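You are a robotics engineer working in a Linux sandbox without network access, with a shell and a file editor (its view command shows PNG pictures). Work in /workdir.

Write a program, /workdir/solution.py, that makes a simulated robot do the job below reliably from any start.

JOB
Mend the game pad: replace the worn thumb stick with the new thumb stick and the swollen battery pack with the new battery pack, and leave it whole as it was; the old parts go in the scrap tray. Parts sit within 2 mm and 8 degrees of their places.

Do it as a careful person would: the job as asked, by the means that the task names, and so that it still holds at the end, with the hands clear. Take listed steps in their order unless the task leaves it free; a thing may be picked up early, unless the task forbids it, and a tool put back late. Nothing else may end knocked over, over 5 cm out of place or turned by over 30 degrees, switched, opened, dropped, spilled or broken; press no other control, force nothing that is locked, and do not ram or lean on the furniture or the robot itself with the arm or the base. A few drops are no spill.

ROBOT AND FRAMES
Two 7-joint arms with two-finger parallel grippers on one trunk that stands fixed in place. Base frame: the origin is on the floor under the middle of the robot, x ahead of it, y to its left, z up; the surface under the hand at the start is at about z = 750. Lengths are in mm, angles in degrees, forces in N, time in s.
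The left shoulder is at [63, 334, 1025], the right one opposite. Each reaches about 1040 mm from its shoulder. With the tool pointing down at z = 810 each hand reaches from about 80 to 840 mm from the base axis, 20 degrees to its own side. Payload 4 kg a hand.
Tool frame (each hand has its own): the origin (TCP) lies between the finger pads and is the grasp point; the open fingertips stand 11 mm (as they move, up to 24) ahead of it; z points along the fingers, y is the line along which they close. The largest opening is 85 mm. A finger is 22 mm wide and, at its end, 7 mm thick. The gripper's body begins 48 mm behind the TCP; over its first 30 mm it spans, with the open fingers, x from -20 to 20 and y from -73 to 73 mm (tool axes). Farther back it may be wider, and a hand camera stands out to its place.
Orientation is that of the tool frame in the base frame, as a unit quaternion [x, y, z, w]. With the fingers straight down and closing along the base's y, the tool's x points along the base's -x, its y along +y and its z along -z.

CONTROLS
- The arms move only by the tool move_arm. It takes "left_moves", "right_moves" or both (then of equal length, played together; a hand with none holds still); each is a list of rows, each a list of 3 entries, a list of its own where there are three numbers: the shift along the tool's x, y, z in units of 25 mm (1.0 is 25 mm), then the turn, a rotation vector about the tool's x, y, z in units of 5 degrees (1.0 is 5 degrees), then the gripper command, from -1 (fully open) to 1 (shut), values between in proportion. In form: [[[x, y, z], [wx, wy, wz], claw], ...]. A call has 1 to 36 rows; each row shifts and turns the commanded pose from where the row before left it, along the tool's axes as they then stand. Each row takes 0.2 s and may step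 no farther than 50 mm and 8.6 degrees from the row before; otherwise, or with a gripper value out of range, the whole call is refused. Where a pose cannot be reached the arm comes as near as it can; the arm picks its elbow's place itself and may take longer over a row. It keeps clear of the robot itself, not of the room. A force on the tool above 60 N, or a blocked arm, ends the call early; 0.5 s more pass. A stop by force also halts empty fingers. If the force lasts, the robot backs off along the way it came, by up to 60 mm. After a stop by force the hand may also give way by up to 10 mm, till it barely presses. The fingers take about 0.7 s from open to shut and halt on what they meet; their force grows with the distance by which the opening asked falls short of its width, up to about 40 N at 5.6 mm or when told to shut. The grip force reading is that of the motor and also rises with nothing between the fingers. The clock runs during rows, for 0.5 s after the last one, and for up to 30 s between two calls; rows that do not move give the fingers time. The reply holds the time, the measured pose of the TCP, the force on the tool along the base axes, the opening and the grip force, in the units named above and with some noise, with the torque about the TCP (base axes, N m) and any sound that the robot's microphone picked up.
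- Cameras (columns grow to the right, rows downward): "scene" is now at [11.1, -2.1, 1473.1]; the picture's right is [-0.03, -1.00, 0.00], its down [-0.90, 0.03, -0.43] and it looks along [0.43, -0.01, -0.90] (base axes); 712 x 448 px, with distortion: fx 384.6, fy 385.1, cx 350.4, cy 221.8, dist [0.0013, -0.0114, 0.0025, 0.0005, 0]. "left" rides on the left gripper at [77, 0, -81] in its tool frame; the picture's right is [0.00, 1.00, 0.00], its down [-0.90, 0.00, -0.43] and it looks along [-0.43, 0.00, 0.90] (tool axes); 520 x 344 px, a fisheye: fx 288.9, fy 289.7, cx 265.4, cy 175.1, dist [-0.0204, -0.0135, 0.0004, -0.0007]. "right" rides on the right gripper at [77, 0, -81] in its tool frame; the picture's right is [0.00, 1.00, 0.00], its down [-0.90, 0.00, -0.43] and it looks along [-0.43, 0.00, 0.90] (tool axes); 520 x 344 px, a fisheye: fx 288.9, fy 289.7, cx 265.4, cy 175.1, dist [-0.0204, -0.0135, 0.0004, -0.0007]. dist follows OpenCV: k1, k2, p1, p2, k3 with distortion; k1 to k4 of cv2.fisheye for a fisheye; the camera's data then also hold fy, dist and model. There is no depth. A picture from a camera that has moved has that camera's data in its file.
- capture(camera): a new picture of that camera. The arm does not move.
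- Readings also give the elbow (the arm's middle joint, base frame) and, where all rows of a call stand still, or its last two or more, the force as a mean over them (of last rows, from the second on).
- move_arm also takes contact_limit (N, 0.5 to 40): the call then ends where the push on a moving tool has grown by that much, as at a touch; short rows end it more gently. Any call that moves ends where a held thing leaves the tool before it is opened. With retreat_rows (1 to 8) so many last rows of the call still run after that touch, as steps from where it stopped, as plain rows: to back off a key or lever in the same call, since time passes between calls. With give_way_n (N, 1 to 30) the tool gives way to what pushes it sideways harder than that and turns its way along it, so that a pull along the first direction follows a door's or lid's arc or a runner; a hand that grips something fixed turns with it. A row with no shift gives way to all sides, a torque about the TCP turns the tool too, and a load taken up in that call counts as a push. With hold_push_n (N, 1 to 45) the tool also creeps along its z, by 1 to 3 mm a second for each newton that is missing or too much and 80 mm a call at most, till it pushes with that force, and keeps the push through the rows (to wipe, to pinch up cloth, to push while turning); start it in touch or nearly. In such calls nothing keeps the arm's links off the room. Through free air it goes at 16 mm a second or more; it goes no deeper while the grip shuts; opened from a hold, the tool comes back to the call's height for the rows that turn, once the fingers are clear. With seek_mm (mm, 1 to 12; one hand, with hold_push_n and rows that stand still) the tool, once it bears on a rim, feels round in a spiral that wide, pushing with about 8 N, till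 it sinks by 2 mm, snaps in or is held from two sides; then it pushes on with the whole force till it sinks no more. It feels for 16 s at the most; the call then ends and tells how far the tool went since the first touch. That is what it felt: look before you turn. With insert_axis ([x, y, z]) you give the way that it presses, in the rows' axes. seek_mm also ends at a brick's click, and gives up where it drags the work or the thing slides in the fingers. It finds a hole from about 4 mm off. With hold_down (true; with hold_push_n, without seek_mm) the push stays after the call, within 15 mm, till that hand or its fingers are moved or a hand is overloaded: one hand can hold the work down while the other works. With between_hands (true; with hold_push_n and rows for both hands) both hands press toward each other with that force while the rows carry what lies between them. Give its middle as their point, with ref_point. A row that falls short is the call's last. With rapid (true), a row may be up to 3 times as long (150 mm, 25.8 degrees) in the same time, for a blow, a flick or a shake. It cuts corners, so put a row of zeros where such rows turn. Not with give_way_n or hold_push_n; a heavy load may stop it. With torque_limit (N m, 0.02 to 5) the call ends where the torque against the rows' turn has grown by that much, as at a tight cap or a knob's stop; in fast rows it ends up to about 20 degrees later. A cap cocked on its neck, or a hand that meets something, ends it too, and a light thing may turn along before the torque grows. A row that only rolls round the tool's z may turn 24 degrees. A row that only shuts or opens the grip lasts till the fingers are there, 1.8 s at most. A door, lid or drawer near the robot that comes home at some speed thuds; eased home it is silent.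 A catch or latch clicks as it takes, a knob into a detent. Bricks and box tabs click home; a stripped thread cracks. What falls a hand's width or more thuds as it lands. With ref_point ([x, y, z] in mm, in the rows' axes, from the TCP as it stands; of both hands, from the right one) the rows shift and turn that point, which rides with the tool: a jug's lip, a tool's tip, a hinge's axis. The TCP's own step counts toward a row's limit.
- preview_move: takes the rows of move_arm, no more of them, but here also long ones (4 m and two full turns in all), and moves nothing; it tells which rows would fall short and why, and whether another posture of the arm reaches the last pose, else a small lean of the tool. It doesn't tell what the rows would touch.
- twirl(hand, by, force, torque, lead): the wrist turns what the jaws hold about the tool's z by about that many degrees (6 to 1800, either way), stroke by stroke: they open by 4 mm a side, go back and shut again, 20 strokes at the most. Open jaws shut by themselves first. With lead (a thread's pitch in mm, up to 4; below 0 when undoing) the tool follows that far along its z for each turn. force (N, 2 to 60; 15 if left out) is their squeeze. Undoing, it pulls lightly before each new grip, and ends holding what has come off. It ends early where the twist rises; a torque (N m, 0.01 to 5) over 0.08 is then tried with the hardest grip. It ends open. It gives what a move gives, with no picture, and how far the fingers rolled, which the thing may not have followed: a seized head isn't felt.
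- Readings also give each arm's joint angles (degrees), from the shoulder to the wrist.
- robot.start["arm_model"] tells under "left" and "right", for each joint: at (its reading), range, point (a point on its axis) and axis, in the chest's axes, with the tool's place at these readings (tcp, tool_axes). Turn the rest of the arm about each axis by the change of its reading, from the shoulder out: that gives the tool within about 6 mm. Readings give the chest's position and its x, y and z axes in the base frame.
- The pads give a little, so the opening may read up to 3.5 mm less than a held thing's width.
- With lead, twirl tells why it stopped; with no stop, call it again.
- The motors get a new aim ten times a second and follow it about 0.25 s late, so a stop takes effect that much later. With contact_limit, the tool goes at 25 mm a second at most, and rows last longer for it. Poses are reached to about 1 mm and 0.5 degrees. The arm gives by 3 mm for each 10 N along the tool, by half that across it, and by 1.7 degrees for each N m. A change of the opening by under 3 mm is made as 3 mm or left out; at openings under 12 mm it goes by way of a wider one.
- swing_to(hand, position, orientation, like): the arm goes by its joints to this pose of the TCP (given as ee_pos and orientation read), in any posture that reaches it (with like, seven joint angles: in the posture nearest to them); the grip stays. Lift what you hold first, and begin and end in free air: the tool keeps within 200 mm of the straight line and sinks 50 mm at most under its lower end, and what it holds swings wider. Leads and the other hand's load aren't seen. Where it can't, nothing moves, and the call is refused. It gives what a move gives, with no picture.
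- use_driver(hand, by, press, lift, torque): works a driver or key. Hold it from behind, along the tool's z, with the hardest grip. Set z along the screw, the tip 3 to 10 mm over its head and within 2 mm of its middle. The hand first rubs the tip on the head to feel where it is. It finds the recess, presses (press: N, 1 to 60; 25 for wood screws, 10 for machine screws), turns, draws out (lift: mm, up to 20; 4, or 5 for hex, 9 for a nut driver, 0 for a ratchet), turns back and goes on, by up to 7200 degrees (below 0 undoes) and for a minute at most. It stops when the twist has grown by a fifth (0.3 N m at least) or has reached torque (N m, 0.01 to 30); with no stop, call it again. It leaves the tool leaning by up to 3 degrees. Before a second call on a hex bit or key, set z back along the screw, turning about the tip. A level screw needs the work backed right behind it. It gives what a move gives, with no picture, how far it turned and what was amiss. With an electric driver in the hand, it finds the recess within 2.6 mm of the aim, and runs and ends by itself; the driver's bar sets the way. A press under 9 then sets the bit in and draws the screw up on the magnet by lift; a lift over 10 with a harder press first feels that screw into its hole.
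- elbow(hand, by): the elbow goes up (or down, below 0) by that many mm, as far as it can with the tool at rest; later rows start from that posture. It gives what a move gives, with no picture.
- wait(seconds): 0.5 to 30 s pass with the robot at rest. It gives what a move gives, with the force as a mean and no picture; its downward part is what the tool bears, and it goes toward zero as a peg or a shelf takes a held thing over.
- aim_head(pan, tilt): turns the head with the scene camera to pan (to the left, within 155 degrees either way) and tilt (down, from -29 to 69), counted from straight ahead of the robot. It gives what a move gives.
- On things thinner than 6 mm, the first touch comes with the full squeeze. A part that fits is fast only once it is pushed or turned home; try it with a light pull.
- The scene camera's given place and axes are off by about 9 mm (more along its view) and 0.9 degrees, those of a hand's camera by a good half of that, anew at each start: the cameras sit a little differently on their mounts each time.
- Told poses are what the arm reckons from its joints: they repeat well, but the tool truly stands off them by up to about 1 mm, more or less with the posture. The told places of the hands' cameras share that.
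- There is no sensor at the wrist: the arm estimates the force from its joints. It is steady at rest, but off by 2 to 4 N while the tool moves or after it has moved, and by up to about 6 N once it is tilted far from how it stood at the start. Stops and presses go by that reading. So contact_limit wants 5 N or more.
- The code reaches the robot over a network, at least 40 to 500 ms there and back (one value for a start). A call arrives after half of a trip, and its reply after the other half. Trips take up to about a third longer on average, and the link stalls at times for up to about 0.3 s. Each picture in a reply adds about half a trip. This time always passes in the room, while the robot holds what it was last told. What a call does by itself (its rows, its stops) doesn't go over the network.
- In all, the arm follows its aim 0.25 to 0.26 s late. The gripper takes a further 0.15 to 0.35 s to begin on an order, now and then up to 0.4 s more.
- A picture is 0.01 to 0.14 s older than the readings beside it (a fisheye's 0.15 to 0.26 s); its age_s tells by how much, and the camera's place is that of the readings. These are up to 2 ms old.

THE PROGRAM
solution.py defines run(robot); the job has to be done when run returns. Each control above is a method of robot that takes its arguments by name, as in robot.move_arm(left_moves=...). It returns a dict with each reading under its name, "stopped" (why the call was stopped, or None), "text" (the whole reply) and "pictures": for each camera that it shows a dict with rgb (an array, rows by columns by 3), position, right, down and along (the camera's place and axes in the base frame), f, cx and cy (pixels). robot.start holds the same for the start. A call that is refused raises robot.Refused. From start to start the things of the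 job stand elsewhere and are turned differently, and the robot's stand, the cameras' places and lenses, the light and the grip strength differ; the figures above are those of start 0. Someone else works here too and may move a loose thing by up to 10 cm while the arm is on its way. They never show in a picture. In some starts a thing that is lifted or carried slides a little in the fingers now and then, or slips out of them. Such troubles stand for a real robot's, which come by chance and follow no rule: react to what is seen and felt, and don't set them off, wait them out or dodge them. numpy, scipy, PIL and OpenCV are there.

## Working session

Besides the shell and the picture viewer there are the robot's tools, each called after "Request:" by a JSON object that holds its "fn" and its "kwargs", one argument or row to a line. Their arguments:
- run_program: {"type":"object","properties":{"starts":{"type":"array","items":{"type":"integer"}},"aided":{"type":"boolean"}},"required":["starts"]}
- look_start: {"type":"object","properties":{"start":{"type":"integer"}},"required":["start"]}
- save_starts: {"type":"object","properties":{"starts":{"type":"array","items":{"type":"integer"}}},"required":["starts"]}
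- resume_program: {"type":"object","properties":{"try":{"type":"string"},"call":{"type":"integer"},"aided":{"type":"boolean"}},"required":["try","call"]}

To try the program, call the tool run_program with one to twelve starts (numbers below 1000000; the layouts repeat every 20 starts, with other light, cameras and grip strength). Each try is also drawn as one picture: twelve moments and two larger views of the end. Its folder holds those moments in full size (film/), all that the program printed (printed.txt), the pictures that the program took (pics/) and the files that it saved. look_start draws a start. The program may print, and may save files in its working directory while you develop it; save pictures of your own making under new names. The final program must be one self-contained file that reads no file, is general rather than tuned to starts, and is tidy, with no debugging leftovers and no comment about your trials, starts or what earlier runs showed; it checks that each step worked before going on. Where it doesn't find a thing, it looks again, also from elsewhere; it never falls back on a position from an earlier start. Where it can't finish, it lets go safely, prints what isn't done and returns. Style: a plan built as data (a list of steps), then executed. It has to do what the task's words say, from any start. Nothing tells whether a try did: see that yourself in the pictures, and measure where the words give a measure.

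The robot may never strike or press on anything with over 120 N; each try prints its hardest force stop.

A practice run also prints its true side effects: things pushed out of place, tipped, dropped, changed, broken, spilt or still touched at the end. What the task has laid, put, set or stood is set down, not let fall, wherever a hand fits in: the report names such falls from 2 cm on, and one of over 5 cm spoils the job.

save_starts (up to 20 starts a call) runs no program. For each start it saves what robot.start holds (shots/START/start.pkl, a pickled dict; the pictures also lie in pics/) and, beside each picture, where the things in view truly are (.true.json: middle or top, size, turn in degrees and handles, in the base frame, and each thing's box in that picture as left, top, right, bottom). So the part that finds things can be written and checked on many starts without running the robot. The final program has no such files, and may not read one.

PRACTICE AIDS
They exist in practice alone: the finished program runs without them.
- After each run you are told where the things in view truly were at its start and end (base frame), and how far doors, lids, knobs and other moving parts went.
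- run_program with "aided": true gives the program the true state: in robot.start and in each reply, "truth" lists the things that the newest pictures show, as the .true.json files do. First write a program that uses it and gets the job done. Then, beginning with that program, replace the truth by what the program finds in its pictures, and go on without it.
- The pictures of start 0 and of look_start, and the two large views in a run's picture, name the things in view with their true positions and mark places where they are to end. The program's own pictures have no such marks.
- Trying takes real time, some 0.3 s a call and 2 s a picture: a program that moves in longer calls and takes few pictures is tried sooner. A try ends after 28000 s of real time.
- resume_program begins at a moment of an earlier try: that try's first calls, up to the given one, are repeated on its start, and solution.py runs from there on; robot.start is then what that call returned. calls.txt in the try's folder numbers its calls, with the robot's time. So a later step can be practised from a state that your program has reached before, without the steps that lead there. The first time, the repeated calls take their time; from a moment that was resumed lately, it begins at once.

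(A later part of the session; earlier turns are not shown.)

```bash
cd /workdir; sed -n 1,330p dev/p5_job.py
```

```text
# ---------------------------------------------------------------- the job

MAP_STEP = 2.5
CARRY_HEIGHTS = (33, 48)    # of a carried part's foot over the bench
JAW_ROOM = 12               # how much wider than a part the jaws are as they go round it
RIGHTING_LEAN = 58          # of the tool, as it stands a tipped part up again
ENTERED = 2.4               # a part that stops within this height of its seat has gone in
FEEL_ROUND = [(0, 0), (0.8, 0), (-0.8, 0), (0, 0.7), (0, -0.7), (1.6, 0), (-1.6, 0), (0, 0)]
TRIES = 7


def gap_to(thing, pose, points):
    """How far points lie outside a thing's footprint, seen from above; below 0 inside it."""
    to_plan = inv(flat(pose, 0))
    corners, local = apply(to_plan @ pose, thing.corners)[:, :2], apply(to_plan, points)[..., :2]
    beyond = np.maximum(corners.min(0) - local, local - corners.max(0))
    return norm(np.maximum(beyond, 0), axis=-1) + np.minimum(beyond.max(-1), 0)


def in_work_area(point):
    return 120 < point[0] < 700 and abs(point[1]) < 560


class Job:
    def __init__(self, robot):
        self.link = Link(robot)
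        self.hand, self.holder = Hand(self.link, "left"), Hand(self.link, "right")
        self.bench = BENCH_HEIGHT
        self.poses, self.unsure = {}, set()
        self.seated, self.scrapped = [SHELL, CLAMP, WORN_STICK, SWOLLEN_PACK], []
        self.tray_spot = np.array([-26.0, 0])
        self.failed_grips = []
        self.holder_way_in = None
        self.head_offset = np.zeros(3)
        self.first_view, self.map_points, self.map_bare = None, None, None

    # ------------------------------------------------------------ looking

    def overview(self):
        """The bench from the head, with both arms out of the way."""
        self.holder.rest()
        self.hand.rest()
        self.link.call("aim_head", pan=5, tilt=63)
        picture = self.link.call("capture", camera="scene")["pictures"]["scene"]
        return View({**picture, "position": picture["position"] + self.head_offset}, np.eye(4))

    def look_down(self, point, away, sideways=(0,)):
        """Views of a point from above and from so far to the side; none if it is out of reach."""
        hand, views = self.hand, []
        for tilt in (20, 0, 35):
            for turn in sorted(range(-180, 180, 30), key=abs):
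                middle = hand.viewpoint(point, yaw_of(hand.aim) + turn, away, tilt)
                places = [middle @ level(y=y) for y in sideways]
                if all(map(hand.reaches_from_above, places)) and abs(hand.twist(middle)) < 135:
                    hand.jaws = WIDE_OPEN
                    for place in places:
                        hand.travel(place)
                        views.append(hand.look())
                    return views
        return views

    def note(self, thing, pose):
        self.poses[thing] = pose
        self.unsure.discard(thing)

    def spot(self, view, thing):
        """Find a thing that stands on the bench and note its pose; tells whether it shows."""
        hints = [self.poses[thing]] if thing in self.poses else []
        if thing is BODY:
            colour = "teal" if SHELL in self.seated else "green"
            matches = detect(view, BODY, self.bench, pad_solids(self.seated), colour, hints)
        else:
            matches = detect(view, thing, self.bench, hints=hints)
        if thing not in (BODY, TRAY):
            matches = [m for m in matches if self.top_near(thing, m.pose[:3, 3], 3) <= self.bench]
        matches = [m for m in matches if in_work_area(m.pose[:3, 3]) and (view.tool is None or m.score > 0.66)]
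        if not matches:
            return False
        pose = max(matches, key=lambda m: m.score - sum(distance(m.pose, hint) for hint in hints) / 500).pose
        if thing is NEW_PACK:
            pose = read_label(view, pose)
        elif hints:
            change = yaw_of(pose) - yaw_of(hints[0])
            pose = pose @ level(yaw=wrap(change, thing.symmetry) - change)
        self.note(thing, flat(pose, self.bench))
        return True

    def suspects(self, view, part):
        """The points in a view where a stray part may lie, the likeliest first."""
        points = self.map_points + (0, 0, 10)
        (on_bench, seen), (on_things, _) = (view.look_up(view.colour(cue), points) for cue in part.cues)
        if view.tool is None:
            on_bench -= 0.7 * self.first_view.look_up(self.first_view.colour(part.cues[0]), points)[0]
        values = seen * np.where(self.top_near(part, points, 6) > self.bench, on_things, np.maximum(on_bench, 0))
        last = self.poses.get(part, self.poses[BODY])[:3, 3]
        found = [(contrast / (1 + (norm(points[row, column] - last) / 150) ** 2), points[row, column])
                 for contrast, row, column in peaks(values, np.sqrt(np.prod(part.size[:2])) / MAP_STEP, 20)]
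        return [point for _, point in sorted(found, key=lambda item: -item[0]) if in_work_area(point)][:3]

    def examine(self, part, points):
        """Look closely at these points for a part that lies in any way; tells whether it shows."""
        best = None
        for point in points:
            views = self.look_down(point, 200, (0, -55, 55))
            heights = np.arange(self.bench, min(self.top_near(part, point, part.size[0] / 2 + 10), self.bench + 24) + 1, 4)
            for match in match_anyhow(views, part, point, heights) if views else ():
                middle = apply(match.pose, (0, 0, part.size[2] / 2))
                fair = (middle[2] > self.top_near(part, middle, 0) - 5
                        and -4 < apply(match.pose, part.corners)[:, 2].min() - self.bench < np.ptp(heights) + 4
                        and (tip_of(match.pose) or looks_like(views[0], part, match.pose)))
                if fair and match.score > (best.score if best else 0.55):
                    best = match
                    self.note(part, read_label(views[0], match.pose) if part is NEW_PACK else match.pose)
            if best and best.score > 0.72:
                break
        return best is not None

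    def search(self, thing):
        """Look for a thing round its last place, then from the head, then all over the bench."""
        known = [self.poses[thing][:3, 3]] if thing in self.poses else []
        sweep = [(x, y, self.bench) for x in (320, 480) for y in (280, 50, -180)]
        for point in known + [None] + sweep:
            for view in [self.overview()] if point is None else self.look_down(point, 290):
                if self.spot(view, thing) if thing in (BODY, TRAY) else self.examine(thing, self.suspects(view, thing)):
                    return
        raise Trouble(f"the {thing.name} is not to be seen")

    def calibrate(self):
        """Find how the hand's camera sits, from high and low views of the pad from two sides."""
        hand, solids, views, edges = self.hand, pad_solids(self.seated), [], []
        for twist in (-90, 90):
            for tilt, away, sideways in ((22, 280, 0), (0, 215, -60), (0, 215, 60)):
                middle = raised(self.poses[BODY], 20)[:3, 3]
                place = hand.viewpoint(middle, hand.yaw_for(middle, twist), away, tilt)
                hand.travel(max((place @ level(y=sideways + y) for y in (0, -40, 40, -80, 80, -120, 120)),
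                                key=hand.reaches_from_above))
                views.append(hand.look())
                if not self.spot(views[-1], BODY):
                    raise Trouble("the pad is not where it was")
                edges += fit(views[-1:], solids, self.poses[BODY], NEARLY_LYING, (14, 10, 6, 3, 2, 2)).edges
        clear = np.concatenate([found[3] for found in edges])

        def errors(values):
            mount, pad = frame(values[:3], values[3:6]), self.poses[BODY] @ level(*values[6:])
            return np.concatenate([misses(view, found, inv(view.told @ mount) @ pad)
                                   for view, found in zip(views, edges)])

        values = np.zeros(10)
        for scale in (50, 5, 1.5):
            values = solve(errors, clear, values, [5, 5, 5, 1, 1, 1, 20, 20, 0.15, 5], scale)
        if np.percentile(np.abs(errors(values))[clear], 90) > 1.8:
            raise Trouble("the views of the pad disagree")
        hand.mount = frame(values[:3], values[3:6])
        self.note(BODY, self.poses[BODY] @ level(*values[6:]))
        self.bench = self.poses[BODY][2, 3]

    def track_pad(self, view):
        """Refit the pad in a view by the hand; tells whether it is there."""
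        hand = self.hand
        for _ in range(2):
            solids = pad_solids(self.seated)
            if hand.load:
                solids = solids + placed(hand.load, inv(self.poses[BODY]) @ view.tool @ hand.held, 9, False)
            match = fit([view], solids, self.poses[BODY])
            if len(match.edges[0][0]) < 80:
                match = fit([view], solids, self.poses[BODY], (3, 3, 0, 0, 0, 0), (6, 3, 2))
            if match.score > 0.68:
                self.note(BODY, match.pose)
                return True
            if not self.spot(view, BODY):
                break
        return False

    def view_pad(self, turn):
        """Go to where the hand's camera has the whole pad before it, and measure the pad."""
        for _ in range(4):
            pad = self.poses[BODY]
            self.hand.jaws = WIDE_OPEN
            self.hand.travel(pad @ level(yaw=turn) @ level(-5, 0, HOVER_HEIGHT) @ DOWN)
            view = self.hand.look()
            if not self.track_pad(view):
                self.search(BODY)
            elif distance(pad, self.poses[BODY]) < 15 and angle_between(pad, self.poses[BODY]) < 10:
                return view
        raise Trouble("the pad cannot be measured")

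    def in_tray(self, part):
        """Whether enough of the tray's floor is covered for this part and those before it."""
        if not any(self.spot(view := found, TRAY) for found in self.look_down(self.poses[TRAY][:3, 3], 240)):
            raise Moved(TRAY)
        floor = grid(level(z=TRAY_FLOOR + 5), 112, 86, 1)
        red, seen = view.look_up(view.colour("red"), apply(self.poses[TRAY], floor))
        covered = floor[seen & (red < 0.3)][:, :2]
        if len(covered) < 0.75 * sum(np.prod(thing.size[:2]) for thing in {part, *self.scrapped}):
            return False
        middle = covered.mean(0) + 0.01
        self.tray_spot = np.clip(middle - 49 * middle / norm(middle), (-27, -12), (27, 12))
        return True

    # ------------------------------------------------------------ room on the bench

    def top_near(self, part, points, margin):
        """For each point, the top of the highest thing but this part within a margin of it."""
        poses = {**self.poses, **{p: self.poses[BODY] @ p.seat for p in self.seated if BODY in self.poses}}
        tops = np.full(np.shape(points)[:-1], self.bench)
        for thing in poses.keys() - {part, *self.scrapped}:
            gap, top = gap_to(thing, poses[thing], points), apply(poses[thing], thing.corners)[:, 2].max()
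            if thing is TRAY:
                top = np.where(gap < -5 - margin, self.bench + TRAY_FLOOR, top)
            tops = np.maximum(tops, np.where(gap <= margin, top, 0))
        return tops

    def stands_flat(self, part):
        return tilt_of(self.poses[part]) < 7 and self.poses[part][2, 3] < self.bench + 3

    def free_place(self, held):
        """The nearest pose on bare bench for a part so held, with room for the hand."""
        hand, points = self.hand, self.map_points
        part, now, leaning = hand.load, hand.aim @ hand.held, tilt_of(held @ DOWN) > 40
        bare = cv2.medianBlur(self.map_bare.astype(np.uint8), 5) > 0
        bare &= self.top_near(part, points, 18) <= self.bench
        bare &= points[..., 0] < max(pose[0, 3] for thing, pose in self.poses.items() if thing is not part) + 45
        room = cv2.distanceTransform(np.pad(bare, 1).astype(np.uint8), cv2.DIST_L2, 5)[1:-1, 1:-1] * MAP_STEP
        length, width, _ = part.size
        shapes = [grid(level(), length, width, 7), grid(inv(held), 24, hand.grip.width + 40, 8)]
        shapes += [grid(level(100), 160, 80, 20)] * leaning
        shape = np.concatenate([points.reshape(-1, 3) for points in shapes])
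        middles = points[::3, ::3][room[::3, ::3] > min(length, width) / 2]
        options = []
        for turn in range(-180, 180, 15):
            cells = (middles[:, None] + apply(level(yaw=yaw_of(now) + turn), shape) - points[0, 0]) / MAP_STEP
            margins = sample(room, cells[..., :2]).min(1)
            costs = norm(middles[:, :2] - now[:2, 3], axis=1) + 0.8 * abs(turn) - 12 * np.minimum(margins, 18)
            options += [(costs[i], i, turn) for i in np.flatnonzero(margins > 2)]
        for _, index, turn in sorted(options):
            place = level(*middles[index], yaw_of(now) + turn)
            tool = place @ inv(held)
            if (hand.reaches(place @ inv(hand.held)) and hand.reaches(place @ Grip(width).tool, 20)
                    and distance(place, self.poses[BODY] @ level(120)) > 45
                    and (hand.reaches(tool, 20) and hand.bends_to(tool) and abs(hand.twist(tool)) < 120
                         if leaning else abs(hand.turn_to(tool)) < 100)):
                return place
        raise Trouble(f"there is no room for the {part.name} on the bench")

    def carry(self, place):
        """Carry the load to above a place: low, but with room for it to slide in the fingers."""
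        hand = self.hand
        part, start, turn = hand.load, hand.aim @ hand.held, hand.turn_to(place @ inv(hand.held))
        shape = grid(level(), max(part.size[0], 24), part.size[1] + 16, 4)
        path = []
        for share in np.linspace(0, 1, int(max(distance(start, place) / 15, abs(turn) / 7.5)) + 2):
            pose = level(*(1 - share) * start[:3, 3] + share * place[:3, 3], yaw_of(place) + (share - 1) * turn)
            top = self.top_near(part, apply(pose, shape), 26).max() - self.bench
            path.append(flat(pose, self.bench + max(np.clip(top + 17, *CARRY_HEIGHTS), top + 6)))
        hand.glide(*[pose @ inv(hand.held) for pose in (no_lower(start, path[0][2, 3]), *path)], step=18)

    # ------------------------------------------------------------ holding the body

    def hold_body(self):
        """Press the pad down by its ledge with the shut right hand, leaning out of the way."""
        holder, pad = self.holder, self.poses[BODY]
        for pitch in (0, 12, 22, 32):
            corner = (11 * np.sign(pitch), 2, tip_reach(0))
            touch = (pad @ level(LEDGE_X, 5 * np.sign(pitch), BOARD, -90) @ DOWN @ frame(turn=(25, 0, 0))
                     @ frame(turn=(0, -pitch, 0)) @ inv(frame(corner)))
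            way_in = frame(80 * pad[:3, 0]) @ raised(touch, 134)
            if holder.reaches(touch) and holder.reaches(way_in):
                break
        else:
            raise Trouble("the right hand does not reach the pad's ledge")
        if holder.jaws:
            holder.set_jaws(0)
        holder.travel(way_in)
        self.holder_way_in = way_in
        holder.glide(raised(touch, 40))
        if (not self.track_pad(self.hand.look())
                or distance(pad @ level(LEDGE_X), self.poses[BODY] @ level(LEDGE_X)) > 2):
            raise Trouble("the pad has moved")
        if abs(holder.lower(touch, beyond=6)) > 2.5:
            raise Trouble("the right hand missed the pad's ledge")
        holder.press(36, hold_down=True)

    def free_body(self):
        way_in, self.holder_way_in = self.holder_way_in, None
        if way_in is not None:
            self.holder.rise(self.bench + 80, step=20)
            self.holder.glide(way_in)
        self.holder.rest()

    # ------------------------------------------------------------ taking parts

    def seize(self, part, pose, grip):
        """Go down round a part and grip it."""
        hand, tool = self.hand, pose @ grip.tool
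        hand.jaws = grip.width + JAW_ROOM
        hand.travel(tool @ level(z=-88))
        if hand.lower(tool) < 3:
            hand.grip = grip
            hand.set_jaws(0)
            if hand.holds():
                hand.load, hand.held, self.failed_grips = part, inv(hand.pose) @ pose, []
                return
            hand.set_jaws(grip.width + JAW_ROOM)
        self.failed_grips.append(grip)
        self.unsure.add(part)
        raise Trouble(f"the fingers missed the {part.name}")

    def take_out(self, part):
        """Draw a part out of the pad. Against a push fit the right hand holds the body down."""
        hand = self.hand
        turn = 0 if part.push else self.easy_turn()
        self.view_pad(turn)
        if part.push:
            self.hold_body()
        self.poses[part] = self.poses[BODY] @ part.seat
        self.link.sounds = ""
        self.seize(part, self.poses[part], Grip(part.size[1], turn, shift=-10 * (part is SHELL)))
        gripped = hand.aim
        hand.move(raised(gripped, 16), step=2, settle=2)
        if part.push and "pop" not in self.link.sounds and not self.came_free():
            hand.lower(gripped)
            raise Trouble(f"the {part.name} did not come free")
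        self.seated.remove(part)
        self.free_body()
        hand.check_load()

    def came_free(self):
        """Whether the load hangs level and easy in the fingers while the pad stays on the bench."""
        hand, view = self.hand, self.hand.look()
        return hand.holds() and abs(hand.read("force")[2]) < TOUCH and hand.follow_load(view) and self.track_pad(view)
```

```bash
cd /workdir; sed -n 331,640p dev/p5_job.py
```

```text
    def easy_turn(self):
        """The tool's turn on the pad, along it or against it, that suits the hand's last joint."""
        return min((0, 180), key=lambda turn: abs(self.hand.twist(self.poses[BODY] @ Grip(0, turn).tool)))

    def choose_grip(self, part):
        """The best way to take a loose part: with room for the fingers, and handy for what follows."""
        hand, pose, tip = self.hand, part.lying(self.poses[part]), tip_of(self.poses[part])
        size = np.ptp(apply(part.tipped(tip), part.corners), axis=0)
        options = []
        for turn, lean, way in product((0, 90, 180, 270), (0, 10, -10, 20, -20), (0, -1, 1)):
            along, width = size[1::-1] if turn % 180 else size[:2]
            if width + JAW_ROOM > WIDE_OPEN:
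                continue
            shift = 12.5 - along / 2 if (tip, turn) == (90, 0) else way * along / 4
            grip = Grip(width, turn, lean, 0, shift)
            tool = pose @ grip.tool
            if not hand.reaches_from_above(tool):
                continue
            tips = np.array([grid(tool @ level(0, side * (width / 2 + 9), tip_reach(width)), 22, 10, 2)
                             for side in (-1, 1)])
            lift = max(0, (self.top_near(part, tips, 0.5) + 0.7 - tips[..., 2]).max())
            grip.lift = min(lift, size[2] - TIP_HEIGHT - 2.5, 0.3 * size[2])
            if tip:
                unhandy = 900 * (turn != 0) + 15 * (lean + 20)
            else:
                unhandy = 100 * abs(lean) + {0: 0, 90: 700, 180: 300}[abs(wrap(turn - self.easy_turn(), part.seat_symmetry))]
            failed = sum((old.turn, old.lean) == (turn, lean) for old in self.failed_grips[1:])
            options.append((400 * lift + 500 * abs(way) + 3000 * failed + unhandy + abs(hand.twist(tool) - 40), grip))
        if not options:
            raise Trouble(f"the {part.name} is out of reach")
        return min(options, key=lambda option: option[0])[1]

    def pick_up(self, part):
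        """Take a loose part; tells whether it is held squarely enough to be fitted."""
        hand = self.hand
        for _ in range(4):
            if part in self.unsure:
                self.search(part)
            grip, expected = self.choose_grip(part), self.poses[part]
            if not self.stands_flat(part):
                break
            hand.jaws = min(grip.width + 40, WIDE_OPEN)
            hand.travel(expected @ grip.tool @ level(z=-88))
            if not self.spot(hand.look(), part):
                self.unsure.add(part)
            elif distance(expected, self.poses[part]) < 15 and angle_between(expected, self.poses[part]) < 12:
                break
        self.seize(part, part.lying(self.poses[part]), grip)
        square = self.stands_flat(part) and grip.width == part.size[1] and not (grip.lean or grip.lift or grip.shift)
        if square:
            view = hand.look()
            between = view.tool @ level(y=hand.jaw_middle) @ inv(grip.tool)
            match = fit([view], part.solids, flat(between, self.bench), (3, 0.3, 0, 0, 0, 0.5), (5, 3, 2))
            hand.held = inv(view.tool) @ match.pose
            hand.jaw_middle, square = hand.held[1, 3], match.score > 0.55
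        hand.glide(raised(hand.aim, 15), step=5)
        return square

    # ------------------------------------------------------------ leaving parts

    def release(self):
        hand = self.hand
        self.poses[hand.load] = flat(hand.pose @ hand.held, self.bench)
        self.unsure.add(hand.load)
        hand.load = None
        hand.set_jaws(max(hand.grip.width, hand.opening) + JAW_ROOM)
        hand.rise(self.bench + HOVER_HEIGHT, step=12)

    def set_down(self, place):
        """Carry the load to a place, lower it till it stands and let go."""
        self.carry(place)
        self.hand.lower(place @ inv(self.hand.held), beyond=8, slack=4)
        self.release()

    def put_away(self):
        """Set the load down on bare bench; a tipped part is rolled towards its foot on the way."""
        hand, part = self.hand, self.hand.load
        tip = tip_of(self.poses[part])
        roll = RIGHTING_LEAN - hand.grip.lean if tip and hand.grip.turn == 0 else 0
        held = hand.held @ part.tipped(tip) @ inv(part.tipped(tip - roll))
        place = self.free_place(held)
        if roll:
            self.carry(place)
            hand.held = held
        self.set_down(place)
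        if not tip:
            self.spot(hand.look(), part)

    def lay_in_tray(self):
        hand, middle = self.hand, self.poses[TRAY][:3, 3]
        yaw = hand.yaw_for(middle, np.clip(hand.read("joint angles")[6], -130, 130))
        self.carry(level(*middle, yaw) @ level(20) @ DOWN @ hand.held)
        if not self.spot(hand.look(), TRAY):
            raise Moved(TRAY)
        self.set_down(level(*apply(self.poses[TRAY], (*self.tray_spot, TRAY_FLOOR)), yaw_of(hand.aim @ hand.held)))

    def line_up(self):
        """Bring the load to just over its seat; returns the tool's pose with the part home."""
        hand, part = self.hand, self.hand.load
        handy = Grip(0, self.easy_turn()).tool @ hand.held
        seat = min((part.seat @ level(yaw=turn) for turn in range(0, 360, part.seat_symmetry)),
                   key=lambda seat: angle_between(seat, handy))
        for _ in range(3):
            pad = self.poses[BODY]
            self.carry(pad @ seat @ inv(hand.held) @ level(-45) @ hand.held)
            if not self.track_pad(hand.look()):
                raise Moved(BODY)
            if distance(pad, self.poses[BODY]) < 15:
                break
        pad = self.poses[BODY]
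        self.carry(pad @ seat)
        if hand.lower(raised(pad @ seat @ inv(hand.held), 10)) > 2:
            hand.check_load()
            raise Trouble(f"the {part.name} met something over its seat")
        view = hand.look()
        if not hand.follow_load(view):
            raise Trouble(f"the {part.name} has slid in the fingers")
        if not self.track_pad(view) or distance(pad @ seat, self.poses[BODY] @ seat) > 4:
            raise Moved(BODY)
        return self.poses[BODY] @ seat @ inv(hand.held)

    def ease_in(self, home):
        """Lower the load into its seat, feeling round for it, and press a push fit."""
        hand, part = self.hand, self.hand.load
        for offset in FEEL_ROUND:
            goal = home @ level(*offset)
            hand.glide(no_lower(hand.aim, goal[2, 3] + 7.5), raised(goal, 7.5), step=3)
            if hand.lower(goal, beyond=3, slack=ENTERED, step=2) < ENTERED:
                break
        hand.check_load()
        if part.push and hand.pose[2, 3] - home[2, 3] < 6:
            hand.press(part.push)
        if "snap" not in self.link.sounds and hand.pose[2, 3] - home[2, 3] > ENTERED:
            raise Trouble(f"the {part.name} did not enter its seat")

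    def press_home(self, part):
        """Press on a part in its seat with the shut fingers."""
        hand = self.hand
        top = self.poses[BODY] @ part.seat @ level(0, 0, part.size[2] + tip_reach(0), self.easy_turn()) @ DOWN
        hand.jaws = 0
        hand.travel(raised(top, 25))
        if abs(hand.lower(top, beyond=4, slack=3)) < 3.5:
            hand.press(part.push + 6)
        hand.rise(self.bench + HOVER_HEIGHT, step=12)

    # ------------------------------------------------------------ the steps

    def survey(self):
        """Find the things and the bare parts of the bench, and calibrate the hand's camera."""
        self.head_offset, self.poses = np.zeros(3), {}
        view = self.overview()
        missing = [t for t in (BODY, TRAY, NEW_STICK, NEW_PACK) if not self.spot(view, t)]
        if BODY in missing:
            self.search(BODY)
        first_seen = self.poses[BODY]
        self.calibrate()
        self.head_offset = (self.poses[BODY] - first_seen)[:3, 3] * [1, 1, 0]
        if norm(self.head_offset) > 42:
            raise Trouble("the pad has moved since the overview")
        view.pose = frame(self.head_offset) @ view.pose
        self.first_view, self.map_points = view, grid(level(400, 80, self.bench), 560, 1000, MAP_STEP)
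        self.map_bare = bare_bench(view, self.map_points)
        for thing in self.poses.keys() - {BODY}:
            self.poses[thing] = frame(self.head_offset) @ self.poses[thing]
        for thing in missing:
            self.search(thing)

    def set_aside(self, part):
        if part in self.seated:
            self.take_out(part)
            self.put_away()
        for _ in range(4):
            if part in self.unsure:
                self.search(part)
            if self.stands_flat(part):
                return
            self.pick_up(part)
            self.put_away()
        raise Trouble(f"the {part.name} does not stand on the bench")

    def scrap(self, part):
        if part in self.seated:
            self.take_out(part)
            self.lay_in_tray()
        if not self.in_tray(part):
            self.pick_up(part)
            self.lay_in_tray()
            if not self.in_tray(part):
                raise Trouble(f"the {part.name} is not in the tray")
        self.scrapped.append(part)

    def install(self, part):
        if part in self.seated:
            self.set_aside(part)
        for _ in range(4):
            if self.pick_up(part):
                break
            self.put_away()
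        else:
            raise Trouble(f"the {part.name} cannot be gripped squarely")
        self.link.sounds = ""
        self.ease_in(self.line_up())
        self.seated.append(part)
        self.release()
        view = self.view_pad(self.easy_turn())
        if part.push and "snap" not in self.link.sounds and sits_at(view, part, self.poses[BODY] @ part.seat):
            self.press_home(part)
            view = self.view_pad(self.easy_turn())
        if not sits_at(view, part, self.poses[BODY] @ part.seat):
            if "snap" not in self.link.sounds:
                self.seated.remove(part)
            raise Trouble(f"the {part.name} does not sit in its place")
        if part.push and self.link.sounds.rfind("snap") <= self.link.sounds.rfind("pop"):
            raise Trouble(f"the {part.name} did not snap home")

    def finish(self):
        self.hand.rest()

    # ------------------------------------------------------------ when a step fails

    def let_go(self):
        """Set down what the hand holds, and take both hands off the work."""
        hand = self.hand
        if hand.load and hand.load not in self.seated and hand.opening > 3:
            hand.grip = Grip(hand.opening, turn=180)
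            hand.rise(self.bench + CARRY_HEIGHTS[1] + hand.held[2, 3], step=8)
            self.put_away()
        elif hand.load:
            self.release()
        hand.rise(self.bench + HOVER_HEIGHT, step=12)
        self.free_body()

    def give_up(self):
        """Let go in any case: on bare bench if that works, else on whatever is under the hand."""
        with suppress(Trouble):
            self.let_go()
        with suppress(Trouble):
            if self.hand.load:
                self.hand.lower(raised(self.hand.aim, self.bench - self.hand.aim[2, 3]))
                self.release()

    def carry_out(self, step):
        """Try a step till it works; tells whether it did."""
        for attempt in range(TRIES):
            try:
                if attempt:
                    self.let_go()
                for thing in self.unsure & {BODY, TRAY}:
                    self.search(thing)
                step.action(self, *step.parts)
                return True
            except Trouble as trouble:
                print(f"{step.words}: {trouble}")
                if isinstance(trouble, Moved):
                    self.unsure.add(trouble.thing)
        return False


@dataclass
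class Step:
    words: str
    action: object
    parts: tuple = ()


PLAN = [
    Step("find the things", Job.survey),
    Step("take the face shell off", Job.set_aside, (SHELL,)),
    Step("take the battery clamp off", Job.set_aside, (CLAMP,)),
    Step("scrap the worn thumb stick", Job.scrap, (WORN_STICK,)),
    Step("fit the new thumb stick", Job.install, (NEW_STICK,)),
    Step("scrap the swollen battery pack", Job.scrap, (SWOLLEN_PACK,)),
    Step("fit the new battery pack", Job.install, (NEW_PACK,)),
    Step("put the battery clamp back", Job.install, (CLAMP,)),
    Step("put the face shell back", Job.install, (SHELL,)),
    Step("take the hands clear", Job.finish),
]


def run(robot):
    job = Job(robot)
    for number, step in enumerate(PLAN):
        if not job.carry_out(step):
            job.give_up()
            print("Not done:", "; ".join(left.words for left in PLAN[number:]))
            return
    print("The game pad is mended.")
```

```bash
cd /workdir; cat dev/mock.py; cat dev/mockall.sh dev/harness.py dev/build.sh dev/common.py dev/ed.py
```

```text
"""Crude offline stand-in for the robot: python3 dev/mock.py FIRST LAST [p_slip p_move]"""
import sys,os,json,pickle,time,io,contextlib
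sys.path.insert(0,'/workdir/dev'); from kin import Arm
src=open('/workdir/solution.py').read()
os.makedirs('/tmp/mock',exist_ok=True); os.chdir('/tmp/mock')
exec(src.split('# ======== dev harness')[0])
np.set_printoptions(precision=1,suppress=True)
class Refused(Exception): pass
COL={BODY:[(70,72,80),(30,105,60)]+[(210,185,90)]*3+[(25,25,25)]*8,SHELL:[(45,140,128)]+[(225,222,210)]*4+[(70,70,70)]*2,CLAMP:[(165,167,170)],WORN_STICK:[(125,115,85),(90,90,90),(185,175,150)]+[(110,70,20)]*4,NEW_STICK:[(40,40,42),(30,30,30),(35,35,35)]+[(170,170,160)]*4,SWOLLEN_PACK:[(175,172,162)],NEW_PACK:[(50,110,200)],TRAY:[(190,60,55)]}
class Mock:
    Refused=Refused
    def __init__(s,n,ps=0,pm=0):
        s.r=np.random.default_rng(n); s.ps,s.pm=ps,pm; s.start=pickle.load(open(f'/workdir/shots/{n%20}/start.pkl','rb')); T={}
        for c in('scene','left','right'): T.update({t['name']:t for t in json.load(open(f'/workdir/shots/{n%20}/pics/000_{c}.true.json'))['things'] if 'size' in t and 'centre' in t})
        L=lambda k:level(*T[k]['centre'][:2],750,T[k]['yaw'])
        s.P={BODY:L('game pad body'),NEW_STICK:L('thumb stick'),NEW_PACK:L('battery pack'),TRAY:L('scrap tray')@level(yaw=90)}
        s.inpad=[SHELL,CLAMP,WORN_STICK,SWOLLEN_PACK]; s.fast=set(s.inpad[:3]); px,py,_=T['heating plate plug']['centre']; s.ex,s.ey=px-305,py-120
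        s.clutter=[(level(px+85,py+280,750),120,200,80),(level(px,py,750),70,70,50),(level(px-10,py+490,750),15,190,17),(level(px+100,py+700,750),230,250,40)]
        s.arm={h:Arm(s.start,h) for h in('left','right')}; s.q={h:np.array(s.start[h+'_joint angles']) for h in s.arm}
        s.T={h:frame(s.start[h+'_ee_pos'],Rotation.from_quat(s.start[h+'_orientation']).as_rotvec(degrees=True)) for h in s.arm}
        s.w={h:85. for h in s.arm}; s.load={h:None for h in s.arm}; s.t=0; s.n=0; s.notes=[]; s.pics=0
        s.mount={h:frame(s.r.normal(0,3,3),s.r.normal(0,.4,3)) for h in('left','right','scene')}; s.sync()
        for h in s.arm: s.start['pictures'][h]['position']=(s.T[h]@CAMERA)[:3,3]
    def sync(s):
        for p in s.inpad: s.P[p]=s.P[BODY]@p.seat
        for h,l in s.load.items():
            if l: s.P[l[0]]=s.T[h]@l[1]
    def note(s,x):
        if not s.notes or s.notes[-1][1]!=x: s.notes.append((s.n,x))
    def top(s,pts,skip):
        z=np.where((pts[:,0]>s.ex)&(pts[:,1]>s.ey),750.,0)
        for t,P in s.P.items():
            if t is not skip and not any(l and l[0] is t for l in s.load.values()):
                l=np.abs(apply(inv(P),pts)); h=t.size[2]+0*z
                if t is TRAY: h[(l[:,0]<58)&(l[:,1]<46)]=4
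                if t is BODY: h[:]=13
                if t.symmetry==90 and skip is SHELL and t in s.inpad and distance(s.P[SHELL],s.P[BODY])<4: continue
                z=np.maximum(z,np.where(gap_to(t,P,pts)<=0,P[2,3]+h,0))
        for P,a,b,c in s.clutter:
            l=np.abs(apply(inv(P),pts)); z=np.maximum(z,np.where((l[:,0]<a/2)&(l[:,1]<b/2),750+c,0))
        return z
    def support(s,p,P):
        seat=s.P[BODY]@p.seat
        if distance(P,seat)<4 and abs(wrap(yaw_of(P)-yaw_of(seat),90 if p.symmetry==90 else 360))<5: return 763+(0 if distance(P,seat)<1.1 else 3)
        return s.top(grid(P,*p.size[:2],2).reshape(-1,3),p).max()
    def depth(s,h,T):
        w=s.w[h]; pts=np.concatenate([grid(T@level(0,k*(w/2+4),tip_reach(w)),22,6,3).reshape(-1,3) for k in(-1,1)]); l=s.load[h]
        d=(s.top(pts,l and l[0])-pts[:,2]).max()
        pts=apply(T,[[x,y,-48] for x in(-20,20) for y in(-73,0,73)]+[[100,0,-62],[60,0,-62]]); d=max(d,(s.top(pts,l and l[0])-pts[:,2]).max())
        if l: P=T@l[1]; d=max(d,s.support(l[0],P)-apply(P,block(*l[0].size[:2],0,9))[:,2].min())
        return d
    def ik(s,h,T):
        a,q=s.arm[h],s.q[h].copy(); W=np.ones(7)
        for _ in range(12):
            p,R,pt,ax=a.fk(q); e=np.r_[(T[:3,3]-p)/300,Rotation.from_matrix(T[:3,:3]@R.T).as_rotvec()]
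            if norm(e)<2e-3: s.q[h]=q; return True
            J=np.r_[np.cross(ax,p-pt).T/300,ax.T]*W; q=q+np.degrees(J.T@np.linalg.solve(J@J.T+1e-4*np.eye(6),e))
            W[(q<a.rng[:,0])|(q>a.rng[:,1])]=0; q=np.clip(q,*a.rng.T)
        return False
    def reply(s,dt,stopped=None,text='',**k):
        s.t+=dt+.9; s.n+=1; r=dict(stopped=stopped,text=text,clock=s.t,**k)
        for h in s.arm: r.update({h+'_ee_pos':np.round(s.T[h][:3,3],1),h+'_orientation':Rotation.from_matrix(s.T[h][:3,:3]).as_quat(),h+'_force':[0,0,0],h+'_gripper_width':round(s.w[h],1),h+'_joint angles':s.q[h]})
        if s.n>1500: raise SystemError('too long')
        return r
    def drop(s,h):
        p=s.load[h][0]; P=s.P[p]; s.load[h]=None; z=s.support(p,P)
        if P[2,3]-z>20: s.note('fall %s %d'%(p.name,P[2,3]-z))
        s.P[p]=level(*P[:2,3],z,yaw_of(P))
        if z==763 and distance(P,s.P[BODY]@p.seat)<1.1: s.inpad.append(p)
    def meddle(s):
        if s.r.random()<s.pm and all(T[2,3]>800 for T in s.T.values()):
            c=[t for t,P in s.P.items() if P[2,3]==750 and t is not TRAY]+[TRAY]*(WORN_STICK in s.inpad); t=c[s.r.integers(len(c))]
            for _ in range(30):
                P=level(*s.r.uniform(-70,70,2))@s.P[t]@level(yaw=s.r.uniform(-20,20))
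                old=dict(s.P); [s.P.pop(p) for p in s.inpad if t is BODY]
                ok=(s.top(grid(P,t.size[0]+50,t.size[1]+50,5).reshape(-1,3),t)==750).all(); s.P=old
                if ok: s.P[t]=P; s.sync(); s.note('MOVED '+t.name); break
    def move_arm(s,left_moves=None,right_moves=None,contact_limit=None,hold_push_n=None,**k):
        h='left' if left_moves else 'right'; rows=left_moves or right_moves; text=''; dt=0
        if len(rows)>36 or any(norm(r[0])>2 or norm(r[1])>1.72 for r in rows): raise Refused('rows')
        s.meddle(); want=(1-rows[0][2])*42.5
        if s.load[h] and want>s.w[h]: s.drop(h)
        if not s.load[h]:
            for p in sorted(s.P,key=lambda p:-p.size[1]):
                l=inv(s.T[h])@s.P[p]; yaw=round(yaw_of(inv(l))/90)*90; w=p.size[1-yaw//90%2]
                if want<w<s.w[h] and p not in(BODY,TRAY) and abs(l[0,3])<12 and abs(l[1,3])<8 and 0<l[2,3]-tip_reach(w)<min(p.size[2],16)-1:
                    l[1,3]=0; s.load[h]=(p,l); want=w
                    if p in s.inpad: s.inpad.remove(p)
                    if p in s.fast: s.fast.remove(p); text+='heard: pop\n'
                    break
            s.w[h]=want
        for sh,tu,_ in rows:
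            dt+=max(.2,norm(sh) if contact_limit else 0); T=s.T[h]@frame(np.array(sh)*25,np.array(tu)*5); l=s.load[h]
            if not s.ik(h,T): s.note('reach %s %s'%(h,s.q[h][[2,3,6]])); return s.reply(dt,None,'out of reach')
            d=s.depth(h,T) if T[2,3]<900 else -99
            if hold_push_n:
                if d<2: s.T[h]=raised(T,d); s.sync()
                if l and l[0].push and hold_push_n>24 and l[0] not in s.fast and s.support(l[0],s.P[l[0]])==763: s.fast.add(l[0]); text+='heard: snap\n'
                continue
            if d>.3 and contact_limit: s.T[h]=raised(T,d); s.sync(); return s.reply(dt,'touch',text)
            if d>2: s.note('COLLISION %s %d'%(h,d//5*5))
            s.T[h]=T; s.sync()
            if l and d<-5 and s.r.random()<s.ps:
                if s.r.random()<.5: s.note('SLIDE '+l[0].name); s.load[h]=(l[0],frame((s.r.normal(0,.5),0,s.r.uniform(1,3)))@l[1]); s.sync()
                else: s.drop(h); s.w[h]=0; s.note('SLIP %s z%d'%(l[0].name,s.P[l[0]][2,3])); return s.reply(dt,'left the tool',text)
        return s.reply(dt,None,text)
    def swing_to(s,hand,position,orientation,like):
        s.meddle(); T=frame(position,Rotation.from_quat(orientation).as_rotvec(degrees=True)); q=s.q[hand]; s.q[hand]=np.clip(like,*s.arm[hand].rng.T)
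        if not s.ik(hand,T): s.q[hand]=q; raise Refused('no posture')
        s.T[hand]=T; return s.reply(1+np.abs(q-s.q[hand]).max()/22)
    def aim_head(s,**k): return s.reply(1)
    def wait(s,seconds): return s.reply(seconds)
    def capture(s,camera):
        s.pics+=1; pic=dict(s.start['pictures'][camera])
        if camera!='scene': C=s.T[camera]@CAMERA; pic.update(position=C[:3,3],right=C[:3,0],down=C[:3,1],along=C[:3,2])
        v=View(pic,s.mount[camera]); H,W=pic['rgb'].shape[:2]; im=np.full((3*H,3*W,3),(225,226,215),'u1'); I=inv(v.pose)
        def paint(pts,col):
            l=apply(I,pts); l=l[l[:,2]>3]
            if len(l)<3: return
            o,_=hull_of(l); r=l[np.r_[o,o[0]]]; r=np.concatenate([np.linspace(a,b,int(norm(a-b)/8)+2) for a,b in zip(r,r[1:])])
            cv2.fillPoly(im,[np.round((v.pixels(r)*3+1)*16).astype('i4')],col,cv2.LINE_8,4)
        paint(grid(level(s.ex-150,0,750),300,1600,20).reshape(-1,3),(70,70,75)); paint(grid(level(500,s.ey-200,750),900,400,20).reshape(-1,3),(150,135,105))
        for P,a,b,c in s.clutter: paint(apply(P,block(a,b,0,c)),(120,120,115))
        items=[(apply(P,so.points),c,so.layer*3*(t is BODY)-24*(t is TRAY)+(2 if so.facing is not None else 0)) for t,P in s.P.items() for so,c in zip(t.solids,COL[t]) if so.facing is None or np.dot(so.facing,apply(inv(P),v.pose[:3,3])-so.points[0])>0]
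        items+=[(apply(s.P[NEW_PACK],block(a,4,9.2,9.2,y=y)),(130,170,230),0) for a,y in((34,5.5),(14,-5.5))]+[(apply(s.P[SWOLLEN_PACK],disc(10,9.5,9.5,x=11,y=-5)),(190,140,50),0),(apply(s.P[BODY],block(134,56,13,15.6)),(25,25,25),0)]
        for pts,c,b in sorted(items,key=lambda i:i[0][:,2].max()+i[2]): paint(pts,c)
        for h in s.arm:
            for f in finger_solids(s.w[h]): paint(apply(s.T[h],f),(55,55,55))
        pic['rgb']=np.clip(cv2.resize(im,(W,H),interpolation=cv2.INTER_AREA)+s.r.normal(0,1.5,(H,W,3)),0,255).astype('u1')
        return s.reply(0,pictures={camera:pic})
if __name__=='__main__':
  for n in range(int(sys.argv[1]),int(sys.argv[2])+1):
    m=Mock(n,*map(float,sys.argv[3:])); t0=time.time(); out=[]
    import builtins
    print=lambda *a: m.note('"'+' '.join(a)[-75:])
    if os.environ.get('LOG'): exec('#'+src.split('# ======== dev harness')[1])
    run(m); print=builtins.print
    ok=m.fast=={SHELL,CLAMP,NEW_STICK} and NEW_PACK in m.inpad and all(m.P[p][2,3]==754 for p in(WORN_STICK,SWOLLEN_PACK))
    print(n,'OK' if ok else 'FAIL','t%d calls %d pics %d real %d'%(m.t,m.n,m.pics,time.time()-t0),*['\n    %d %s'%x for x in m.notes[:int(os.environ.get('N',7))]],flush=True)
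#!/bin/bash
cd /workdir; export OMP_NUM_THREADS=1; a=$1; b=$2; shift 2; m=$(((a+b)/2))
timeout 570 python3 dev/mock.py $a $m "$@" > /tmp/a.txt 2>&1 &
timeout 570 python3 dev/mock.py $((m+1)) $b "$@" > /tmp/b.txt 2>&1; wait; cat /tmp/a.txt /tmp/b.txt | grep -v "is mended\|take the hands clear"


# ======== dev harness
import pickle as _pk, builtins as _bi, traceback as _tb, time as _tm
_log=open('log.txt','w'); _S={'n':0,'c':0,'T':{}}
def _L(*a): _log.write(' '.join(map(str,a))+'\n'); _log.flush()
def print(*a): _L('PRINT',*a); _bi.print(_S['c'],*[str(x).split(': ',1)[-1][:60] for x in a])
_NM={'game pad body':'body','face shell':'shell','worn thumb stick':'wstick','thumb stick':'nstick','battery pack':'npack','swollen battery pack':'spack','battery clamp':'clamp','scrap tray':'tray'}
def _ps(P): return '(%.1f %.1f %.1f y%.1f t%.1f)'%(*P[:3,3],yaw_of(P),min(tilt_of(P),180-tilt_of(P)))
_call=Link.call
def _c(self,control,**k):
    r=_call(self,control,**k); _S['c']+=1; R=self.readings
    h='right' if ('right_moves' in k or k.get('hand')=='right' or k.get('camera')=='right') else 'left'
    extra=[l[:150] for l in r['text'].split('\n') if not l.startswith(('left_','right_','clock','chest','head','left joints allow','right joints allow','truth','stopped'))]
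    st=(r.get('stopped') or '').replace('the force on the tool changed by as much as was asked','TOUCH').split('; the commanded')[0]
    if control=='capture':
        d=dict(r['pictures'][k['camera']]); d['truth']=r.get('truth'); d['state']={a:v for a,v in R.items() if a.startswith(('left_','right_'))}
        j=_S.get('job'); hd=j.hand; d['mount']=hd.mount if k['camera']!='scene' else np.eye(4); d['load']=hd.load and hd.load.name; d['held']=hd.held; d['seated']=[p.name for p in j.seated]; d['poses']={t.name:p for t,p in j.poses.items()}; d['bench']=j.bench
        _pk.dump(d,open('cap_%03d_%s.pkl'%(_S['c'],k['camera']),'wb')); _L(_S['c'],'  cap',k['camera'],*extra)
    else:
        o={a:v for a,v in k.items() if a in('contact_limit','hold_push_n','seek_mm','give_way_n')}
        _L(_S['c'],' ',h[0],control[:4],len(k.get(h+'_moves',[])),*['%s=%s'%(a[:4],v) for a,v in o.items()],'t%d'%R['clock'],'P',*R[h+'_ee_pos'],'F',*R[h+'_force'],'w',R[h+'_gripper_width'],'j',*[int(R[h+'_joint angles'][i]) for i in (2,3,6)],st,*extra)
    ch=[]
    for t in r.get('truth') or []:
        if t['name'] in _NM and 'centre' in t:
            v=np.array(t['centre']+[t['yaw'],t['tilt']]); o=_S['T'].get(t['name'])
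            if o is None or np.abs(v-o).max()>0.9: _S['T'][t['name']]=v; ch.append(_NM[t['name']]+' %d %d %d y%d t%d'%tuple(v))
    if ch: _L('        TRUE','; '.join(ch))
    return r
Link.call=_c
def _wrap(n):
    f=getattr(Job,n)
    def g(self,*a,**k):
        _S['job']=self
        nm=[getattr(x,'name',None) or getattr(x,'side',None) for x in a if isinstance(x,(Thing,Hand))]
        if n not in ('spot','track_pad','__init__'): _L('>',n,*nm)
        r=f(self,*a,**k)
        if n=='spot': _L('      spot',*nm,r and _ps(self.poses[a[1]]),_S.get('det'))
        if n=='examine': _L('      examine',r,r and _ps(self.poses[a[0]]),r and tip_of(self.poses[a[0]]),np.round(a[1])[:,:2].astype(int).tolist())
        if n=='in_tray': _L('      in_tray',r,self.tray_spot.round())
        if n=='calibrate': _L('      mount',np.round(self.hand.mount[:3,3],1),np.round(turn_of(self.hand.mount),2),'bench %.2f'%self.bench)
        if n in('pick_up','take_out'): _L('      held',_ps(self.hand.held),*np.round(list(vars(self.hand.grip).values()),1))
        return r
    setattr(Job,n,g)
for _n in [n for n,f in vars(Job).items() if callable(f) and n not in ('note','stands_flat','suspects','look_down','top_near','free_body','choose_grip','overview','seize','release','easy_turn','tray_floor','carry_out','carry','set_down','free_place')]: _wrap(_n)
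for _s in PLAN: _s.action=getattr(Job,_s.action.__name__)
_det=detect
def detect(*a,**k):
    r=_det(*a,**k); _S['det']=['%.2f'%m.score for m in r[:3]]; return r
_ma=match_anyhow
def match_anyhow(*a):
    r=list(_ma(*a)); _L('      anyhow',*['%.2f %s %d'%(m.score,_ps(m.pose),tip_of(m.pose)) for m in sorted(r,key=lambda m:-m.score)[:1]]); return r
_fit=fit
def fit(*a,**k):
    m=_fit(*a,**k); import sys
    n=sys._getframe(1).f_code.co_name
    if n in('follow_load','pick_up','sits_at','track_pad'): _L('      fit',n[:5],_ps(inv(a[2])@m.pose),'%.2f'%m.score,len(m.edges[0][0]))
    return m
_run=run
def run(robot):
    t=_tm.process_time(); _L('wall',_tm.strftime('%X'))
    try: _run(robot)
    except Exception: _L(_tb.format_exc()); raise
    _L('cpu',_tm.process_time()-t,'wall',_tm.strftime('%X'))
#!/bin/bash
cd /workdir; cat dev/p0_head.py dev/p1_geometry.py dev/p2_vision.py dev/p3_things.py dev/p4_hands.py dev/p5_job.py > solution.py
[ "$1" = final ] || cat dev/harness.py >> solution.py
python3 -m py_compile solution.py
import pickle,glob,os,sys
for f in ('p0_head','p1_geometry','p2_vision','p3_things'):
    if os.path.exists(f'/workdir/dev/{f}.py'): exec(open(f'/workdir/dev/{f}.py').read())
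np.set_printoptions(precision=2,suppress=True,linewidth=200)
def load(f,mount=np.eye(4)):
    f=sorted(glob.glob(f))[0]; p=pickle.load(open(f,'rb')); op=None
    if p['model']=='fisheye':
        s=p['state']; h=min(('left','right'),key=lambda h:abs(norm(np.array(s[h+'_ee_pos'])-p['position'])-111.8))
        tool=frame(s[h+'_ee_pos'],Rotation.from_quat(s[h+'_orientation']).as_rotvec(degrees=True)); op=s[h+'_gripper_width']
    v=View(p,mount,op); v.name=f; v.truth={t['name']:t for t in (p.get('truth') or []) if 'size' in t and 'centre' in t}; return v
def draw(v,solids,pose,scale=3,box=None,edges=True):
    im=cv2.resize((255*(v.picture['rgb']/255)**.75).astype('u1'),None,fx=scale,fy=scale,interpolation=cv2.INTER_CUBIC); L=inv(v.pose)@pose
    e=find_edges(v,solids,L,3); px=v.pixels(apply(L,e[0])); ok=e[3]&(abs(misses(v,e,L))<1.2)
    for p,o in zip(px,ok): cv2.circle(im,tuple(((p+.5)*scale).astype(int).tolist()),1,(255,0,255) if o else (255,60,0),-1)
    if box:
        c=(v.pixels(L[None,:3,3])[0]*scale) if not len(px) else (px.max(0)+px.min(0))/2*scale
        im=cv2.getRectSubPix(im,(int(box[0]*scale),int(box[1]*scale)),(float(round(c[0])),float(round(c[1]))))
    return im
def tile(ims,cols,out='/workdir/dev/m.png'):
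    h=max(i.shape[0] for i in ims); w=max(i.shape[1] for i in ims); W=np.zeros((-(-len(ims)//cols)*h,cols*w,3),'u1')
    for k,i in enumerate(ims): W[k//cols*h:k//cols*h+i.shape[0],k%cols*w:k%cols*w+i.shape[1]]=i
    cv2.imwrite(out,W[...,::-1])
def ps(P): return '%s yaw %.1f tilt %.1f'%(np.round(P[:3,3],2),yaw_of(P),tilt_of(P))
TH={t.name:t for t in (BODY,SHELL,CLAMP,WORN_STICK,NEW_STICK,SWOLLEN_PACK,NEW_PACK,TRAY)}
TN={NEW_STICK:'thumb stick',NEW_PACK:'battery pack'}
def cap(f):
    f=sorted(glob.glob(f))[0]; p=pickle.load(open(f,'rb')); v=load(f,p['mount']); v.p=p
    v.poses={TH[k]:x for k,x in p['poses'].items()}; v.seated=[TH[k] for k in p['seated']]; v.load=TH.get(p['load']); v.held=p['held']; v.bench=p['bench']; return v
def tr(v,t):
    x=v.truth.get(TN.get(t,t.name)); return x and (x['centre'],x['yaw'],x['tilt'])

def sub(p,*pairs):
    p='/workdir/dev/'+p; s=open(p).read()
    for a,b in zip(pairs[::2],pairs[1::2]):
        assert s.count(a)==1,(p,a,s.count(a)); s=s.replace(a,b)
    open(p,'w').write(s)
def cut(p,a,b,new):
    p='/workdir/dev/'+p; s=open(p).read(); i=s.index(a); j=s.index(b,i) if b else len(s); open(p,'w').write(s[:i]+new+s[j:])
G,V,T,H,J='p1_geometry.py','p2_vision.py','p3_things.py','p4_hands.py','p5_job.py'
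```

```bash
cd /workdir; nproc; free -g | head -2; export OMP_NUM_THREADS=1; N=30 LOG=1 timeout 500 python3 dev/mock.py 8 8 | cut -c1-150 | head -30; grep -n "fell short" /tmp/mock/log.txt | head -3; awk 'NR>=70 && NR<=150' /tmp/mock/log.txt | cut -c1-140
```

```text
2
               total        used        free      shared  buff/cache   available
Mem:               3           0           3           0           0           3
47 the left arm fell short of its aim
48 the left arm fell short of its aim
49 the left arm fell short of its aim
50 the left arm fell short of its aim
51 the left arm fell short of its aim
52 the left arm fell short of its aim
53 the left arm fell short of its aim
53 Not done: take the battery clamp off; scrap the worn thumb stick; fit 
8 FAIL t139 calls 53 pics 10 real 7 
    46 reach left [-114.5   99.7  175. ] 
    47 reach left [-117.    97.8  175. ]
74:PRINT take the battery clamp off: the left arm fell short of its aim
80:PRINT take the battery clamp off: the left arm fell short of its aim
86:PRINT take the battery clamp off: the left arm fell short of its aim
> set_aside battery clamp
> take_out battery clamp
> view_pad
47   l move 36 t132 P 333.4 -27.1 865.0 F 0 0 0 w 85.0 j -114 99 175  out of reach
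PRINT take the battery clamp off: the left arm fell short of its aim
> let_go
> set_aside battery clamp
> take_out battery clamp
> view_pad
48   l move 4 t133 P 333.4 -27.1 892.5 F 0 0 0 w 85.0 j -116 97 175  out of reach
PRINT take the battery clamp off: the left arm fell short of its aim
> let_go
> set_aside battery clamp
> take_out battery clamp
> view_pad
49   l move 3 t134 P 333.4 -27.1 892.5 F 0 0 0 w 85.0 j -116 97 175  out of reach
PRINT take the battery clamp off: the left arm fell short of its aim
> let_go
> set_aside battery clamp
> take_out battery clamp
> view_pad
50   l move 3 t136 P 333.4 -27.1 892.5 F 0 0 0 w 85.0 j -116 97 175  out of reach
PRINT take the battery clamp off: the left arm fell short of its aim
> let_go
> set_aside battery clamp
> take_out battery clamp
> view_pad
51   l move 3 t137 P 333.4 -27.1 892.5 F 0 0 0 w 85.0 j -116 97 175  out of reach
PRINT take the battery clamp off: the left arm fell short of its aim
> let_go
> set_aside battery clamp
> take_out battery clamp
> view_pad
52   l move 3 t138 P 333.4 -27.1 892.5 F 0 0 0 w 85.0 j -116 97 175  out of reach
PRINT take the battery clamp off: the left arm fell short of its aim
> let_go
> set_aside battery clamp
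> take_out battery clamp
> view_pad
53   l move 3 t139 P 333.4 -27.1 892.5 F 0 0 0 w 85.0 j -116 97 175  out of reach
PRINT take the battery clamp off: the left arm fell short of its aim
> give_up
> let_go
PRINT Not done: take the battery clamp off; scrap the worn thumb stick; fit the new thumb stick; scrap the swollen battery pack; fit the new
cpu 7.742894423 wall 04:05:28
```

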